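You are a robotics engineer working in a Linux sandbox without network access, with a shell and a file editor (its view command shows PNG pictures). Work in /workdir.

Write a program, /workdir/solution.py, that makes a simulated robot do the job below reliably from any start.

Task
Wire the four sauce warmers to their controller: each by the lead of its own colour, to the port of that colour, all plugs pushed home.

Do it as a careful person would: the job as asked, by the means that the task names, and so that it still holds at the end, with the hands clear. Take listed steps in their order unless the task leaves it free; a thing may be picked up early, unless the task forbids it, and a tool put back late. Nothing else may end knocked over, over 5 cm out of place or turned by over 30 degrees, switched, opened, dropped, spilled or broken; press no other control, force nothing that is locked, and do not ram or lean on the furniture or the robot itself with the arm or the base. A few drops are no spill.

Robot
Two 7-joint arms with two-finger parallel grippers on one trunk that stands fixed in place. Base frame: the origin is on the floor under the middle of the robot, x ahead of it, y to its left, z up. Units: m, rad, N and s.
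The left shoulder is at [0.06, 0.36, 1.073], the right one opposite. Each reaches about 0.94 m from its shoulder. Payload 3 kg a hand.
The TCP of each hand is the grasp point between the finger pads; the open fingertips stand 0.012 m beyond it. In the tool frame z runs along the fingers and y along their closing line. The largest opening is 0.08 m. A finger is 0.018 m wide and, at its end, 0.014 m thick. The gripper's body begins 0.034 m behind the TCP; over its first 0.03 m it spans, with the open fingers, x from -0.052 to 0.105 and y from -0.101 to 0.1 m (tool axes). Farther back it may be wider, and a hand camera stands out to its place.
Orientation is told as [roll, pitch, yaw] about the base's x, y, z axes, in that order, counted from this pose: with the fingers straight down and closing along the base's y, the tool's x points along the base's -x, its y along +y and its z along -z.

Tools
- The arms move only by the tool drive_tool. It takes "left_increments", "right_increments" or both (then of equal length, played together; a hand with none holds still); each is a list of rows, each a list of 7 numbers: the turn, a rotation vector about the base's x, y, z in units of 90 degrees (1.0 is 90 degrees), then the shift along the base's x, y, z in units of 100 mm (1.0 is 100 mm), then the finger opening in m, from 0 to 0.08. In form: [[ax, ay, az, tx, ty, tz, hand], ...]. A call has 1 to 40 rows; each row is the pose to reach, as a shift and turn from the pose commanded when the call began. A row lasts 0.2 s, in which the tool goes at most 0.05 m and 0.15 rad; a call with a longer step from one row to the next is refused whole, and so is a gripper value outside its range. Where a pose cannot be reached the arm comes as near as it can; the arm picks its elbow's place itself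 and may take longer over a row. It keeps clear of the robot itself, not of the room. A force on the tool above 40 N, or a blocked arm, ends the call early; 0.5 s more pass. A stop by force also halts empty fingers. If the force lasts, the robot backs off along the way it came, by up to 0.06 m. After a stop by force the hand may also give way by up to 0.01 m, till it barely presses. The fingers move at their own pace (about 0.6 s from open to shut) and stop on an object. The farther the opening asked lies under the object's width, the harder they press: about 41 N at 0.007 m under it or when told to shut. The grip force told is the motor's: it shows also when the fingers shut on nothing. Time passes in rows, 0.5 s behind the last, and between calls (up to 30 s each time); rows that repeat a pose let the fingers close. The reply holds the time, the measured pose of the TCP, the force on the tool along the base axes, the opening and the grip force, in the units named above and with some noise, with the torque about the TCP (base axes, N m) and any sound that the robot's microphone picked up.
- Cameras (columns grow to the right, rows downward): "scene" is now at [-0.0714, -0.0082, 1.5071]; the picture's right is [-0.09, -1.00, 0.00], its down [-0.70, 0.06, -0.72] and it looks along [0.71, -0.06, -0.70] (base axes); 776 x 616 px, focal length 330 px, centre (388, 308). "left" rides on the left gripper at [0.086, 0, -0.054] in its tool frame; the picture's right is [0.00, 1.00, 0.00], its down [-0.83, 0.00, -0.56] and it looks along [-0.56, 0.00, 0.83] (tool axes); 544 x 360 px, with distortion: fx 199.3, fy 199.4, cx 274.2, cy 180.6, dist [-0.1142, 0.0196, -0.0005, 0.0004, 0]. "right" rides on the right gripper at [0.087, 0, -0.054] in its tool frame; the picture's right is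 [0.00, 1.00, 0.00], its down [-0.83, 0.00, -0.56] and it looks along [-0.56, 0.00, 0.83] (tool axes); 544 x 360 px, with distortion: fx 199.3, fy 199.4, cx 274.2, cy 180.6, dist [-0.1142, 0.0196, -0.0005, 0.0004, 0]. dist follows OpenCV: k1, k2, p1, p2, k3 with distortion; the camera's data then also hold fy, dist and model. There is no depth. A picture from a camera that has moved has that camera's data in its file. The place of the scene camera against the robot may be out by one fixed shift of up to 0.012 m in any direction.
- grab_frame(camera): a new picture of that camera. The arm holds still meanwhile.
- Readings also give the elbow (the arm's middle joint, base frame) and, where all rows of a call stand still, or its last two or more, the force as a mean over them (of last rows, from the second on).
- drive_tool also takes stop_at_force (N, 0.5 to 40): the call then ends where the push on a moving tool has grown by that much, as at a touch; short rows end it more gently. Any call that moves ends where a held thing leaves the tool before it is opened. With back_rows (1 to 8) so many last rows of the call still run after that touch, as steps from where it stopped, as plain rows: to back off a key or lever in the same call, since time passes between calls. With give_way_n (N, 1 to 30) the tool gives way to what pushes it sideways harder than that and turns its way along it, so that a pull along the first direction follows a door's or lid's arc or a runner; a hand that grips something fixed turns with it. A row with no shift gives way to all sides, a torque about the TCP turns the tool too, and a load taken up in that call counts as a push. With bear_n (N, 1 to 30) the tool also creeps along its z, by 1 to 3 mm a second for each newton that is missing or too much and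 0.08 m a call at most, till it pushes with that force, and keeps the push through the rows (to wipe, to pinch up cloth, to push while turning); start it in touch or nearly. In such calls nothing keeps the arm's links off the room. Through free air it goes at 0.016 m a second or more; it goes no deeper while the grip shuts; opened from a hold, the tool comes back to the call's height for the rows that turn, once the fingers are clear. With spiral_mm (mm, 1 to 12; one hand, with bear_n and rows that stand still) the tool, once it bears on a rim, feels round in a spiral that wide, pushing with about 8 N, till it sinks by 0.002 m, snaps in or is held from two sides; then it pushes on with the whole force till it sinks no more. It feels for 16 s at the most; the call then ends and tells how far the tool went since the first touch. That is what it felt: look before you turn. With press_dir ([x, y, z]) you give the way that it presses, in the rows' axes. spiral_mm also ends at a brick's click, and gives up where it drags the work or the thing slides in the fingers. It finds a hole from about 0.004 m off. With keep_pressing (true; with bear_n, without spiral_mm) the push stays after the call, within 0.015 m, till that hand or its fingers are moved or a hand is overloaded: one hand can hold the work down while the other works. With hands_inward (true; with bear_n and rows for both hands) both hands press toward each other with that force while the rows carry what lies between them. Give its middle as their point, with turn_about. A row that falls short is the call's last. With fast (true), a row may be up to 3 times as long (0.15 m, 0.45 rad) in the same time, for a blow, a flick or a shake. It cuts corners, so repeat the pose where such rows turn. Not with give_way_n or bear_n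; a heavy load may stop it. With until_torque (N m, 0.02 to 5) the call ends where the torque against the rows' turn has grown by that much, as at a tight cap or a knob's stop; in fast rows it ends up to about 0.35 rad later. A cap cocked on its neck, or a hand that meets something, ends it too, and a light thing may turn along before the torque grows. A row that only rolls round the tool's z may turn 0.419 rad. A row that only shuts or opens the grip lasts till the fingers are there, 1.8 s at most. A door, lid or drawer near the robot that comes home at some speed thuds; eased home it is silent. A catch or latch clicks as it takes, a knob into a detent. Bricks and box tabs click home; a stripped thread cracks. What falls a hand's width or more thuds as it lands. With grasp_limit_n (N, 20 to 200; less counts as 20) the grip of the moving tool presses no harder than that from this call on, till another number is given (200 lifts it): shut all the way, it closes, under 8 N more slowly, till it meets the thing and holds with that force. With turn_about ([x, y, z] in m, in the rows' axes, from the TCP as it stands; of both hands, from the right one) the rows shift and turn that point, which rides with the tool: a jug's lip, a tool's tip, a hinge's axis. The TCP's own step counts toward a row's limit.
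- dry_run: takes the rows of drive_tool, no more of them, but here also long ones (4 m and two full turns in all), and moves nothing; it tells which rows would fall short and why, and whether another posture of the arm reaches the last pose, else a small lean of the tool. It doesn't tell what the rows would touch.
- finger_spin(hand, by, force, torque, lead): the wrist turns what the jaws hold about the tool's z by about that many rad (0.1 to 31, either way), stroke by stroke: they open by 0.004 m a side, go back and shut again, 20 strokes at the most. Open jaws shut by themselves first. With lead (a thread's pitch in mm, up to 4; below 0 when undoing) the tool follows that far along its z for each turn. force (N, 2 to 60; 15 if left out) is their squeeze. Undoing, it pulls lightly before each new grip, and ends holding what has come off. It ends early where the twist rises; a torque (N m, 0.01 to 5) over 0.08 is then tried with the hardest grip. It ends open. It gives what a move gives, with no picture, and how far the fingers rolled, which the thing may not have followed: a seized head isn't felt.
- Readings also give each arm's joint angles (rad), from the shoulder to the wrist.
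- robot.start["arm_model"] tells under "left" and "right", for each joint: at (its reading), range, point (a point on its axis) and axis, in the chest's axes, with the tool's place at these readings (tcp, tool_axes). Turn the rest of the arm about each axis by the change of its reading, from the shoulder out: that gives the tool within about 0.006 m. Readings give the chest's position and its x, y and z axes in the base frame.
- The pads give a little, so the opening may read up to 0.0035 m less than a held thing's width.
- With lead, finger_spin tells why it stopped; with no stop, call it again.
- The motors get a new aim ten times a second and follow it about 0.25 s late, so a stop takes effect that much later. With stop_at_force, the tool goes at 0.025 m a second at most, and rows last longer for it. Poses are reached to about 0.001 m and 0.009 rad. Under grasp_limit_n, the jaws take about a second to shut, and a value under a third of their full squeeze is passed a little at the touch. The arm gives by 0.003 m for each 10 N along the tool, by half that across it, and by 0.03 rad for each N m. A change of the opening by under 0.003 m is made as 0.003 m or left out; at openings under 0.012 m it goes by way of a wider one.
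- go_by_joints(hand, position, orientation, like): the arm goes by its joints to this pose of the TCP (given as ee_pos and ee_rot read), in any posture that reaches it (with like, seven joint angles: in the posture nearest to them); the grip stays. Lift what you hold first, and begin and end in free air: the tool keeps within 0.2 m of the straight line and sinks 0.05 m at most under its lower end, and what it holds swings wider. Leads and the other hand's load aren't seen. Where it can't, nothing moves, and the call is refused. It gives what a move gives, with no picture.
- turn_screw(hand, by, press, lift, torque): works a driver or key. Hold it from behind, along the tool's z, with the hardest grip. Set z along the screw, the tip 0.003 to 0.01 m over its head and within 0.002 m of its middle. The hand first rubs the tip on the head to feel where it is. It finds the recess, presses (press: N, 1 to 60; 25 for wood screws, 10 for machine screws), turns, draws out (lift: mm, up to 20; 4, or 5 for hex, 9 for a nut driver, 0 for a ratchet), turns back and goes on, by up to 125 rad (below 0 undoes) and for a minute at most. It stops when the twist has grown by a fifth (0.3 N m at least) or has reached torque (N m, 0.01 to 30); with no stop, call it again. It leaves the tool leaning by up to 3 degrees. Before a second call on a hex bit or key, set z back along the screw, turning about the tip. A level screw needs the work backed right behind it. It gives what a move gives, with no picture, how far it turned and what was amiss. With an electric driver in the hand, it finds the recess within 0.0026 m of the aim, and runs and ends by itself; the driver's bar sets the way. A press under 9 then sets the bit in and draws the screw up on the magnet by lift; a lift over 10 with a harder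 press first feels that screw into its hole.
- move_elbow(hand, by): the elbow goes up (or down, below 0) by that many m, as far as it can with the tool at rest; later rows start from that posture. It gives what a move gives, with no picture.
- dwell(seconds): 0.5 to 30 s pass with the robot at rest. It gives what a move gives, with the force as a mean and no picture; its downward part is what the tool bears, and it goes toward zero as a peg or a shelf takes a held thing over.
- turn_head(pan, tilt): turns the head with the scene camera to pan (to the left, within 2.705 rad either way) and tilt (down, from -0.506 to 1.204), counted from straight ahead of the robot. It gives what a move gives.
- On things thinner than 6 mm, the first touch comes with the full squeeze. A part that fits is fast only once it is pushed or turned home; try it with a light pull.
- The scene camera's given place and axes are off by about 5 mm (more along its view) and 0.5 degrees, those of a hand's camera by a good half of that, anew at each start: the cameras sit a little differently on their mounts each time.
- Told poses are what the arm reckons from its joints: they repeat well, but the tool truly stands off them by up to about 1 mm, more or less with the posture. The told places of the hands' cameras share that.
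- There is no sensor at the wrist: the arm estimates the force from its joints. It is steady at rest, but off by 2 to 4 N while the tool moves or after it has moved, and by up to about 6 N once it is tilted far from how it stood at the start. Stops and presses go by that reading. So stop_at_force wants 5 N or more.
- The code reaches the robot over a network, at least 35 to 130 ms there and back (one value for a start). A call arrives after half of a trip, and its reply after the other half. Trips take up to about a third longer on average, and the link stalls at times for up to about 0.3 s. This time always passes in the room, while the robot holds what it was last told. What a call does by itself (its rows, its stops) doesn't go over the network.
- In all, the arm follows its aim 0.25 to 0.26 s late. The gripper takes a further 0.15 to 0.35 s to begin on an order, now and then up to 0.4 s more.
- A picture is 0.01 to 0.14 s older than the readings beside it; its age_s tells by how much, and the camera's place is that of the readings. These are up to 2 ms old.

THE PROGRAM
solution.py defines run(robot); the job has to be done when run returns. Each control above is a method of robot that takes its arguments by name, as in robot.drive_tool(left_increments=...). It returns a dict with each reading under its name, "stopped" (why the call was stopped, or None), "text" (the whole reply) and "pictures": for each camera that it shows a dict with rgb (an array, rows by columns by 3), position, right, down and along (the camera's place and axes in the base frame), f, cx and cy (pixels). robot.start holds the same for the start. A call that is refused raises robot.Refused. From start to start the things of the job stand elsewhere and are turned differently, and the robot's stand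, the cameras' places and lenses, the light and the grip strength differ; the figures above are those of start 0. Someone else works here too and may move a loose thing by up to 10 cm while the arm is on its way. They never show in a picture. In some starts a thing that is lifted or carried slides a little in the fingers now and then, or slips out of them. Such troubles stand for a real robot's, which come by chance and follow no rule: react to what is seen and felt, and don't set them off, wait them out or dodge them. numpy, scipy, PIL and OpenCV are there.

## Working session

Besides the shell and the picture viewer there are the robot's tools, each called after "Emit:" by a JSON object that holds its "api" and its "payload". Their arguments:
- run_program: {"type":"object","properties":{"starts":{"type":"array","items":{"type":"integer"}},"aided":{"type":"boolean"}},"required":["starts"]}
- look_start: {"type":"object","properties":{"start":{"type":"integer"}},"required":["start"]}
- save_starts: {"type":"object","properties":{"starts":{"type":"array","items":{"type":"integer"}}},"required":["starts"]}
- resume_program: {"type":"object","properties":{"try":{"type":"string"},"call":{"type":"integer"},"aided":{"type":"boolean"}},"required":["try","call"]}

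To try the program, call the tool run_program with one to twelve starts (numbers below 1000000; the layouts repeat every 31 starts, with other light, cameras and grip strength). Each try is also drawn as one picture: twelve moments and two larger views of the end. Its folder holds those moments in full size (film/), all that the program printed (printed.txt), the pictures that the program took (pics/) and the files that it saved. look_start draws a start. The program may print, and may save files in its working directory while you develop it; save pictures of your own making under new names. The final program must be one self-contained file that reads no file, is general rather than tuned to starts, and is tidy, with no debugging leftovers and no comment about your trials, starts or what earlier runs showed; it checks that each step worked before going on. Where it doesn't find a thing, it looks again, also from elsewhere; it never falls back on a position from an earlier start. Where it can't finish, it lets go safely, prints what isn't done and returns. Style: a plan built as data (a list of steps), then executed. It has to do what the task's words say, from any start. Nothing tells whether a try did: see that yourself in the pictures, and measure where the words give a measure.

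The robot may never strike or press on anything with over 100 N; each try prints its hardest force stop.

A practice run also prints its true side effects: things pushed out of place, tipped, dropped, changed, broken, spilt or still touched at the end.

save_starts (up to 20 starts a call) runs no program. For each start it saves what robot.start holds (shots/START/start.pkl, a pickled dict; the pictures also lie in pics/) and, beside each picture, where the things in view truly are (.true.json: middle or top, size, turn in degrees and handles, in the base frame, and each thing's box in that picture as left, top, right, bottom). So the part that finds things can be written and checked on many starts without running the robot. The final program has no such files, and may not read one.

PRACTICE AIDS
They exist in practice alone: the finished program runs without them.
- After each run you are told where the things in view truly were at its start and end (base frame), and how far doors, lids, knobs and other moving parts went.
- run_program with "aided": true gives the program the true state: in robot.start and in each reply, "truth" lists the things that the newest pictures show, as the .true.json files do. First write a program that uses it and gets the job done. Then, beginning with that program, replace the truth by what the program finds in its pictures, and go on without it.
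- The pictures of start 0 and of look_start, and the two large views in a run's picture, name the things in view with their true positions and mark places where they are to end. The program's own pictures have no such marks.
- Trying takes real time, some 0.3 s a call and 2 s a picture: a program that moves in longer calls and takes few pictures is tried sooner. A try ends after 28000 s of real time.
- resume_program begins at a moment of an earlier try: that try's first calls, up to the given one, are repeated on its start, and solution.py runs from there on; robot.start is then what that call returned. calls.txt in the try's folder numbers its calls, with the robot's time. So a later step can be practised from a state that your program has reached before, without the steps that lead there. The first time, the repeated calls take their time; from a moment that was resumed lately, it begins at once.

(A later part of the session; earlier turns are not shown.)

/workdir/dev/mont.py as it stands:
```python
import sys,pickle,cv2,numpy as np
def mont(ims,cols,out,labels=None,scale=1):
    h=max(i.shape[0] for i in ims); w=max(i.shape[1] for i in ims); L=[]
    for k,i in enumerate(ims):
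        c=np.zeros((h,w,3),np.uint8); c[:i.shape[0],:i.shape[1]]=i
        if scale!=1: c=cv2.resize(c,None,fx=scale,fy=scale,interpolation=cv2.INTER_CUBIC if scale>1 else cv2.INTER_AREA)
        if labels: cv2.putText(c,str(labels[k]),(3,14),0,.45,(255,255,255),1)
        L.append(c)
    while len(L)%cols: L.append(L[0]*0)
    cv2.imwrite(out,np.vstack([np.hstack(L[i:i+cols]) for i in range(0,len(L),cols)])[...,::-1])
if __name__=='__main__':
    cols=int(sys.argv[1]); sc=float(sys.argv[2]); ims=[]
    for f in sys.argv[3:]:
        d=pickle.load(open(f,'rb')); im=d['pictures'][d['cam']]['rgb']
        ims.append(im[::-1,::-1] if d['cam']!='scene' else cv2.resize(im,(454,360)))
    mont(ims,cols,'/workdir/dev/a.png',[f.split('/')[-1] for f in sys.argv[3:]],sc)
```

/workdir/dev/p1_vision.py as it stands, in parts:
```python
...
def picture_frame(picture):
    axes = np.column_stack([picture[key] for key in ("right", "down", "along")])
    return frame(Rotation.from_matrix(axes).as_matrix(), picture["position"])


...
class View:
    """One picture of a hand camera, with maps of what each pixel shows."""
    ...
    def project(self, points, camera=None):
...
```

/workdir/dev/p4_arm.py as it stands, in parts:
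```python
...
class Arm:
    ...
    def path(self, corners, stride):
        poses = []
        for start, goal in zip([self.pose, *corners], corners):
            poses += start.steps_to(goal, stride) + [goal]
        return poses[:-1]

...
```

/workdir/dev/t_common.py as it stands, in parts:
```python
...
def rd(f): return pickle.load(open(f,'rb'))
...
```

```bash
cd /workdir && grep -v "^  #" runs/012_start0/log.txt | cut -c1-170 | head -120
```

```text
STEP calibrate
STEP survey
STEP feel_table
table 0.7411
STEP connect the green port
advance green[ 627.  -118.7  747.6] y116 p-0.0 the green port right ['right'] P[ 628. -121.  757.] y116 t0.30 r0.00
      err [-1.  -1.7  1.6]
hover green[ 626.6 -118.6  748.1] y118 p0.1 0.9437
      err [-1.4 -1.6  2.1]
held green[ 3.  -0.  -9.1] y0 p0.1 -> green[ 2.9 -0.1 -9.9] y-0 p-3.9
held green[ 2.9 -0.1 -9.9] y-0 p-3.9 -> green[ 3.  -0.2 -9.5] y0 p-3.1
box [781.  -55.1 775. ] y9.8
NO SNAP
held green[ 3.  -0.2 -9.5] y0 p-3.1 -> green[ 3.1 -0.1 -9.1] y0 p-0.5
TROUBLE the green port the green port isn't in sight
put green[ 657.7 -161.6  747.6] y0 p0.0
advance green[665.5 -96.8 747.6] y103 p0.1 the green port right ['right'] None
      err [-1.5 -0.8  1.6]
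rake P[ 686. -106.  758.] y4 t0.30 r0.00 0.0240 0.0198 blocker None
advance green[ 631.  -137.5  747.7] y48 p-0.0 the green port left ['right'] P[ 629. -140.  757.] y48 t0.30 r0.00
      err [ 1.  -0.5  1.7]
hover green[ 630.3 -137.3  748.5] y49 p0.4 0.8571
      err [ 0.3 -0.3  2.5]
held green[ 3.2  0.  -9.1] y0 p0.4 -> green[ 3.1 -0.1 -9.8] y-0 p-0.8
put green[ 670.5 -152.8  747.6] y0 p0.0
advance green[ 641.6 -101.3  747.6] y102 p0.1 the green port right ['right'] P[ 642. -104.  757.] y102 t0.30 r0.00
      err [-1.4 -0.3  1.6]
hover green[ 641.7 -101.2  747.8] y101 p0.9 0.9571
      err [-1.3 -0.2  1.8]
held green[ 3.3  0.  -8.5] y0 p0.9 -> green[ 3.1 -0.1 -9.2] y-0 p-4.5
held green[ 3.1 -0.1 -9.2] y-0 p-4.5 -> green[ 3.1 -0.1 -8.8] y0 p-2.7
box [766.8 -54.8 774.6] y4.4
seat the green port 0.0017
STEP connect the green warmer
advance green[713.4 -90.  747.6] y52 p-0.0 the green warmer right ['right'] P[710. -95. 757.] y35 t0.30 r0.00
      err [-0.6 -1.   1.6]
hover green[714.2 -89.7 747.6] y52 p0.8 0.9437
      err [ 0.2 -0.7  1.6]
TROUBLE the green warmer the green plug can't be taken as it lies
advance green[713.9 -89.9 747.6] y51 p-0.0 the green warmer right ['right'] P[710. -95. 757.] y34 t0.30 r0.00
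      err [-0.1 -0.9  1.6]
hover green[714.3 -89.7 747.7] y51 p0.8 0.9571
      err [ 0.3 -0.7  1.7]
TROUBLE the green warmer the green plug can't be taken as it lies
advance green[713.6 -90.1 747.6] y52 p-0.0 the green warmer right ['right'] P[710. -95. 757.] y35 t0.30 r0.00
      err [-0.4 -1.1  1.6]
hover green[713.6 -89.8 748.1] y52 p0.5 0.9437
      err [-0.4 -0.8  2.1]
held green[ 6.   0.  -9.7] y0 p0.5 -> green[ 6.3 -0.1 -9.4] y-0 p-2.9
held green[ 6.3 -0.1 -9.4] y-0 p-2.9 -> green[ 6.8 -0.1 -9.2] y-0 p-3.0
TROUBLE the green warmer the green warmer isn't in sight
put green[ 696.4 -284.4  747.6] y0 p0.0
advance green[ 705.8 -288.7  747.6] y334 p0.0 the green warmer right ['right'] P[ 703. -287.  757.] y334 t0.30 r0.00
      err [-0.2 -0.7 -1.4]
hover green[ 706.1 -288.7  747.7] y332 p4.8 0.6338
      err [ 0.1 -0.7 -1.3]
TROUBLE the green warmer the fingers didn't shut on the green plug
advance green[ 705.6 -289.8  747.6] y331 p0.1 the green warmer right ['right'] P[ 703. -288.  757.] y331 t0.30 r0.00
      err [ 0.6 -0.8 -1.4]
hover green[ 705.8 -289.7  748.1] y329 p2.7 0.6000
      err [ 0.8 -0.7 -0.9]
TROUBLE the green warmer the fingers didn't shut on the green plug
advance green[ 705.7 -290.5  747.6] y328 p0.0 the green warmer right ['right'] P[ 703. -289.  757.] y328 t0.30 r0.00
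      err [ 0.7 -1.5 -1.4]
hover green[ 706.1 -290.4  748.2] y327 p2.5 0.5857
      err [ 1.1 -1.4 -0.8]
TROUBLE the green warmer the fingers didn't shut on the green plug
advance green[ 706.3 -290.4  747.6] y326 p0.0 the green warmer right ['right'] P[ 704. -289.  757.] y326 t0.30 r0.00
      err [ 0.3 -1.4 -1.4]
hover green[ 706.1 -290.   749.1] y325 p1.4 0.5571
      err [ 0.1 -1.   0.1]
TROUBLE the green warmer the fingers didn't shut on the green plug
advance green[ 706.2 -291.3  747.6] y326 p0.0 the green warmer right ['right'] P[ 704. -290.  757.] y326 t0.30 r0.00
      err [ 1.2 -1.3 -1.4]
hover green[ 705.9 -290.8  748.6] y324 p3.8 0.5000
      err [ 0.9 -0.8 -0.4]
TROUBLE the green warmer the fingers didn't shut on the green plug
STEP connect the blue port
advance blue[707.   31.7 747.6] y300 p-0.0 the blue port left ['right', 'left'] P[704.  37. 757.] y309 t0.30 r0.00
      err [ 1.  -1.3  1.6]
hover blue[706.1  31.9 748.1] y301 p-2.2 0.9155
      err [ 0.1 -1.1  2.1]
held blue[ 5.7 -0.  -9.4] y0 p-2.2 -> blue[ 5.8 -0.  -9.9] y0 p-1.4
held blue[ 5.8 -0.  -9.9] y0 p-1.4 -> blue[ 5.9 -0.1 -9.6] y0 p-1.3
box [766.3 -55.3 774.6] y5.0
seat the blue port 0.0016
STEP connect the blue warmer
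advance blue[679.8 -53.  747.6] y-22 p-0.0 the blue warmer right ['right'] P[677. -52. 757.] y-22 t0.30 r0.00
      err [-0.2 -1.   1.6]
hover blue[680.3 -53.1 747.7] y-23 p1.3 0.8732
      err [ 0.3 -1.1  1.7]
held blue[  3.   -0.  -10.9] y0 p1.3 -> blue[  2.9   0.1 -10.7] y-0 p-4.2
held blue[  2.9   0.1 -10.7] y-0 p-4.2 -> blue[  3.3   0.  -10.9] y-0 p-0.4
TROUBLE the blue warmer the blue warmer isn't in sight
put blue[ 700.3 -360.3  747.6] y0 p0.0
advance blue[ 708.9 -363.8  747.6] y325 p-0.1 the blue warmer right ['right'] P[ 706. -362.  757.] y325 t0.30 r0.00
      err [-0.1 -0.8  0.6]
hover blue[ 709.1 -364.   748.1] y325 p-1.2 0.9714
      err [ 0.1 -1.   1.1]
held blue[ 3.4 -0.  -9. ] y0 p-1.2 -> blue[ 3.6 -0.1 -9.1] y-0 p-5.9
held blue[ 3.6 -0.1 -9.1] y-0 p-5.9 -> blue[ 4.  -0.  -8.8] y-0 p-3.9
box [ 896.7 -372.5  775. ] y-18.7
seat the blue warmer 0.0010
STEP connect the yellow port
advance yellow[ 627.2 -179.3  747.6] y325 p-0.0 the yellow port right ['left', 'right'] P[ 625. -178.  757.] y325 t0.30 r0.00
      err [-1.8 -0.3  0.6]
hover yellow[ 628.  -179.5  747.6] y326 p-0.2 0.8857
      err [-1.  -0.5  0.6]
held yellow[  2.    0.  -10.8] y0 p-0.2 -> yellow[ 1.8  0.1 -9.7] y-0 p-6.6
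held yellow[ 1.8  0.1 -9.7] y-0 p-6.6 -> yellow[ 1.5  0.  -9.9] y0 p-7.4
box [771.4 -58.4 774.1] y5.8
seat the yellow port 0.0022
STEP connect the yellow warmer
advance yellow[647.4 141.3 747.6] y18 p0.0 the yellow warmer left ['left'] P[645. 140. 757.] y18 t0.30 r0.00
      err [ 0.4 -0.7  1.6]
hover yellow[646.8 141.4 748.2] y18 p0.5 0.9577
      err [-0.2 -0.6  2.2]
held yellow[ 2.9 -0.  -8.8] y0 p0.5 -> yellow[ 2.9 -0.  -9.2] y0 p-2.7
held yellow[ 2.9 -0.  -9.2] y0 p-2.7 -> yellow[ 2.8 -0.  -9.3] y0 p-4.0
box [770.3  12.1 775. ] y37.5
```

View /workdir/runs/012_start2/film.png

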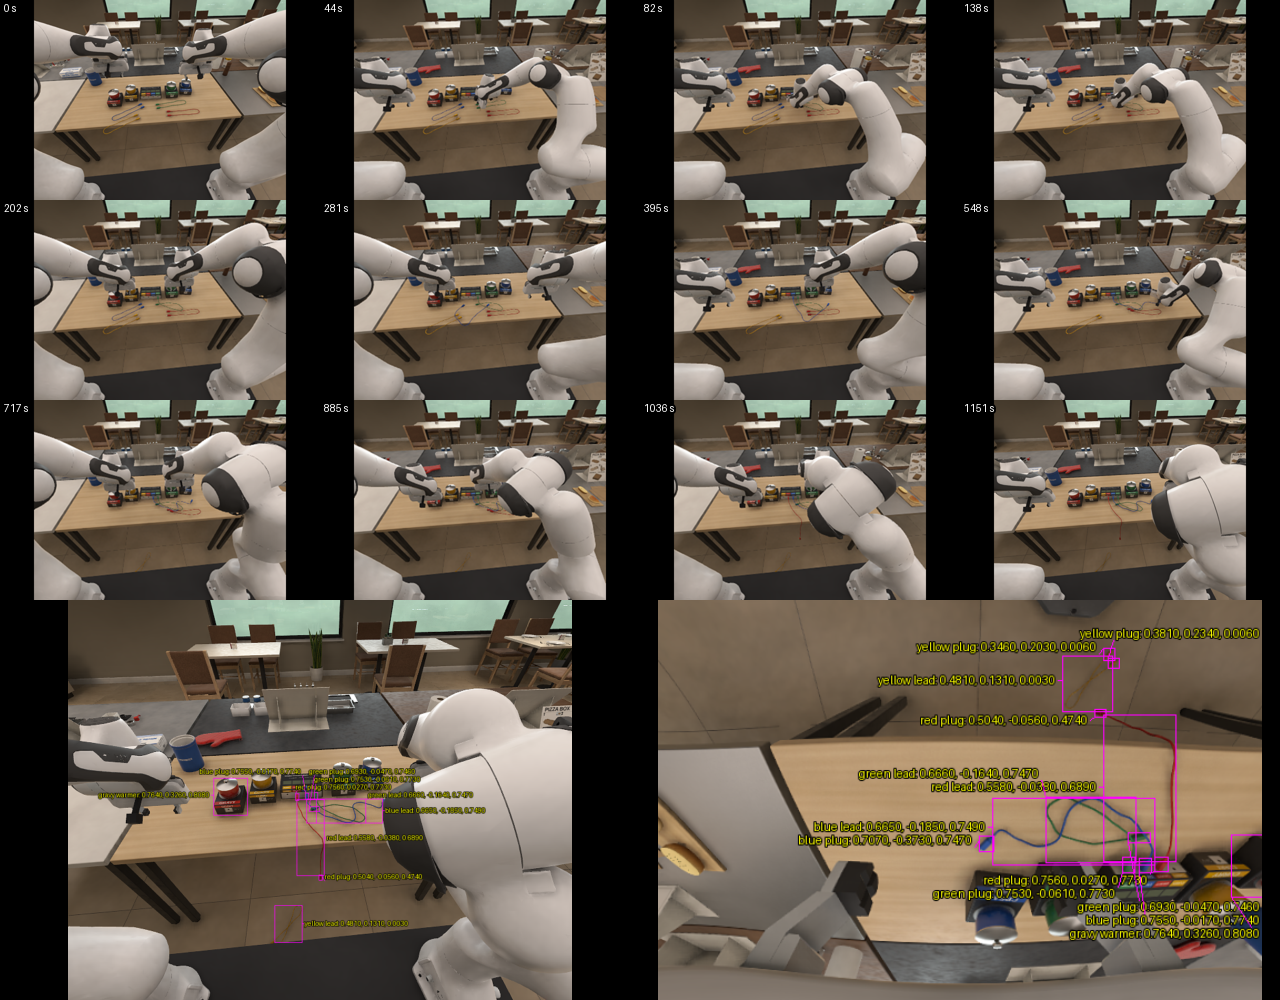

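```bash
cd /workdir/dev && cat > seq.py <<'EOF'
# python3 seq.py rundir [first last cols] : top views of each survey
from t_common import *
import re,os
run=glob.glob('/workdir/runs/'+sys.argv[1]+'*')[0]
lo,hi=(int(sys.argv[2]),int(sys.argv[3])) if len(sys.argv)>3 else (0,9999)
N=int(sys.argv[4]) if len(sys.argv)>4 else 12
fs=[f for f in sorted(glob.glob(run+'/p[0-9]*.pkl')) if lo<=int(re.findall(r'/p(\d+)',f)[0])<=hi]
res=.00175
X,Y=np.meshgrid(np.arange(.93,.43,-res),np.arange(.55,-.55,-res),indexing='ij'); P=np.dstack([X,Y,0*X+.744])
cur={}; out=[]; lab=[]; last=None
for f in fs:
    d=rd(f); h=d['cam']
    if h=='scene': continue
    pos=d[h+'_ee_pos']
    if abs(pos[2]-.98)>.015 or abs(d[h+'_ee_rot'][1])>.1: continue
    v=View.__new__(View); v.picture=d['pictures'][h]; v.camera=picture_frame(v.picture)
    uv=v.project(P).astype(np.float32); cur[h]=cv2.remap(v.picture['rgb'],uv[...,0],uv[...,1],cv2.INTER_CUBIC)
    if len(cur)==2:
        im=np.where((Y>0)[...,None],cur['left'],cur['right']); cur={}
        small=cv2.GaussianBlur(im[100:260].astype(np.float32),(0,0),1.5); small=small[...,0]-small[...,2]+abs(small[...,0]-small[...,1])
        if last is None or np.mean(abs(small-last)>25)>.002: out.append(im); lab.append(os.path.basename(f)[:4]+' t=%.0f'%d['clock'])
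        last=small
print(len(out),lab)
mont(out[:N],3,'/workdir/dev/a.png',lab[:N])
EOF
python3 seq.py 012_start0; grep -n -B22 -A6 "NO SNAP" ../runs/012_start0/log.txt | head -32 | cut -c1-190
```

```text
12 ['p006 t=13', 'p018 t=80', 'p021 t=100', 'p026 t=129', 'p033 t=165', 'p047 t=228', 'p074 t=372', 'p080 t=406', 'p087 t=443', 'p094 t=477', 'p102 t=515', 'p151 t=752']
39-  #32 pic 12 right
40-hover green[ 626.6 -118.6  748.1] y118 p0.1 0.9437
41-      err [-1.4 -1.6  2.1]
42-  #33 [44.1 1s] r2 [0.6282, -0.1218, 0.7798] [0.004, -0.297, 2.051] F [-0.7, 1.1, 1.0] op 0.0255   
43-  #34 [45.8 1s] r6 [0.6277, -0.1214, 0.7573] [0.005, -0.297, 2.051] F [0.4, -1.5, 2.2] op 0.0255 {'stop_at_force': 8.0}  
44-  #35 [47.2 1s] r2 [0.6277, -0.1214, 0.7572] [0.005, -0.297, 2.049] F [0.4, -1.6, 2.0] op 0.012   
45-  #36 pic 13 right
46-held green[ 3.  -0.  -9.1] y0 p0.1 -> green[ 2.9 -0.1 -9.9] y-0 p-3.9
47-  #37 [51.9 10s] r20 [0.741, -0.1306, 0.8107] [0.002, -0.372, 0.175] F [-1.9, -1.0, 1.4] op 0.012   
48-  #38 [52.6 2s] r1 [0.741, -0.1306, 0.8071] [-0.007, -0.37, 0.169] F [-1.6, -0.7, 1.2] op 0.012   
49-  #39 [53.8 3s] r3 [0.7404, -0.1305, 0.7818] [0.004, -0.363, 0.174] F [-1.3, -0.3, 1.3] op 0.012   
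50-  #40 pic 14 right
51-held green[ 2.9 -0.1 -9.9] y-0 p-3.9 -> green[ 3.  -0.2 -9.5] y0 p-3.1
52-box [781.  -55.1 775. ] y9.8
53-  #41 [55.0 3s] r3 [0.7616, -0.1267, 0.7841] [0.003, -0.359, 0.175] F [-2.4, -0.7, 0.7] op 0.012   
54-  #42 [57.8 7s] r11 [0.7723, -0.1248, 0.7837] [-0.002, -0.349, 0.174] F [-18.0, -5.7, 4.4] op 0.012   
55-  #43 [59.0 3s] r3 [0.7748, -0.1252, 0.784] [-0.001, -0.348, 0.173] F [-17.8, -7.1, 4.6] op 0.012   
56-  #44 [60.1 2s] r3 [0.7762, -0.1251, 0.784] [-0.001, -0.348, 0.174] F [-18.3, -8.9, 4.6] op 0.012   
57-  #45 [61.2 2s] r3 [0.7787, -0.1254, 0.7837] [-0.001, -0.348, 0.174] F [-18.6, -8.4, 4.7] op 0.012   
58-  #46 [62.4 2s] r3 [0.7812, -0.1254, 0.7836] [-0.003, -0.348, 0.173] F [-19.9, -9.4, 2.8] op 0.012   
59-  #47 [63.5 3s] r3 [0.7847, -0.1253, 0.7834] [-0.004, -0.349, 0.174] F [-12.5, -5.9, 2.1] op 0.012   
60-  #48 [64.5 2s] r2 [0.7847, -0.1253, 0.7833] [-0.002, -0.351, 0.175] F [-6.6, -3.9, 1.2] op 0.012   
61:NO SNAP
62-  #49 pic 15 right
63-  #50 [66.1 4s] r5 [0.7629, -0.1248, 0.7825] [0.001, -0.356, 0.176] F [7.3, 3.8, -2.9] op 0.012   
64-  #51 [67.0 3s] r2 [0.7393, -0.1316, 0.7865] [0.004, -0.354, 0.168] F [-1.6, -1.2, 0.3] op 0.012   
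65-  #52 pic 16 right
66-held green[ 3.  -0.2 -9.5] y0 p-3.1 -> green[ 3.1 -0.1 -9.1] y0 p-0.5
67-TROUBLE the green port the green port isn't in sight
```

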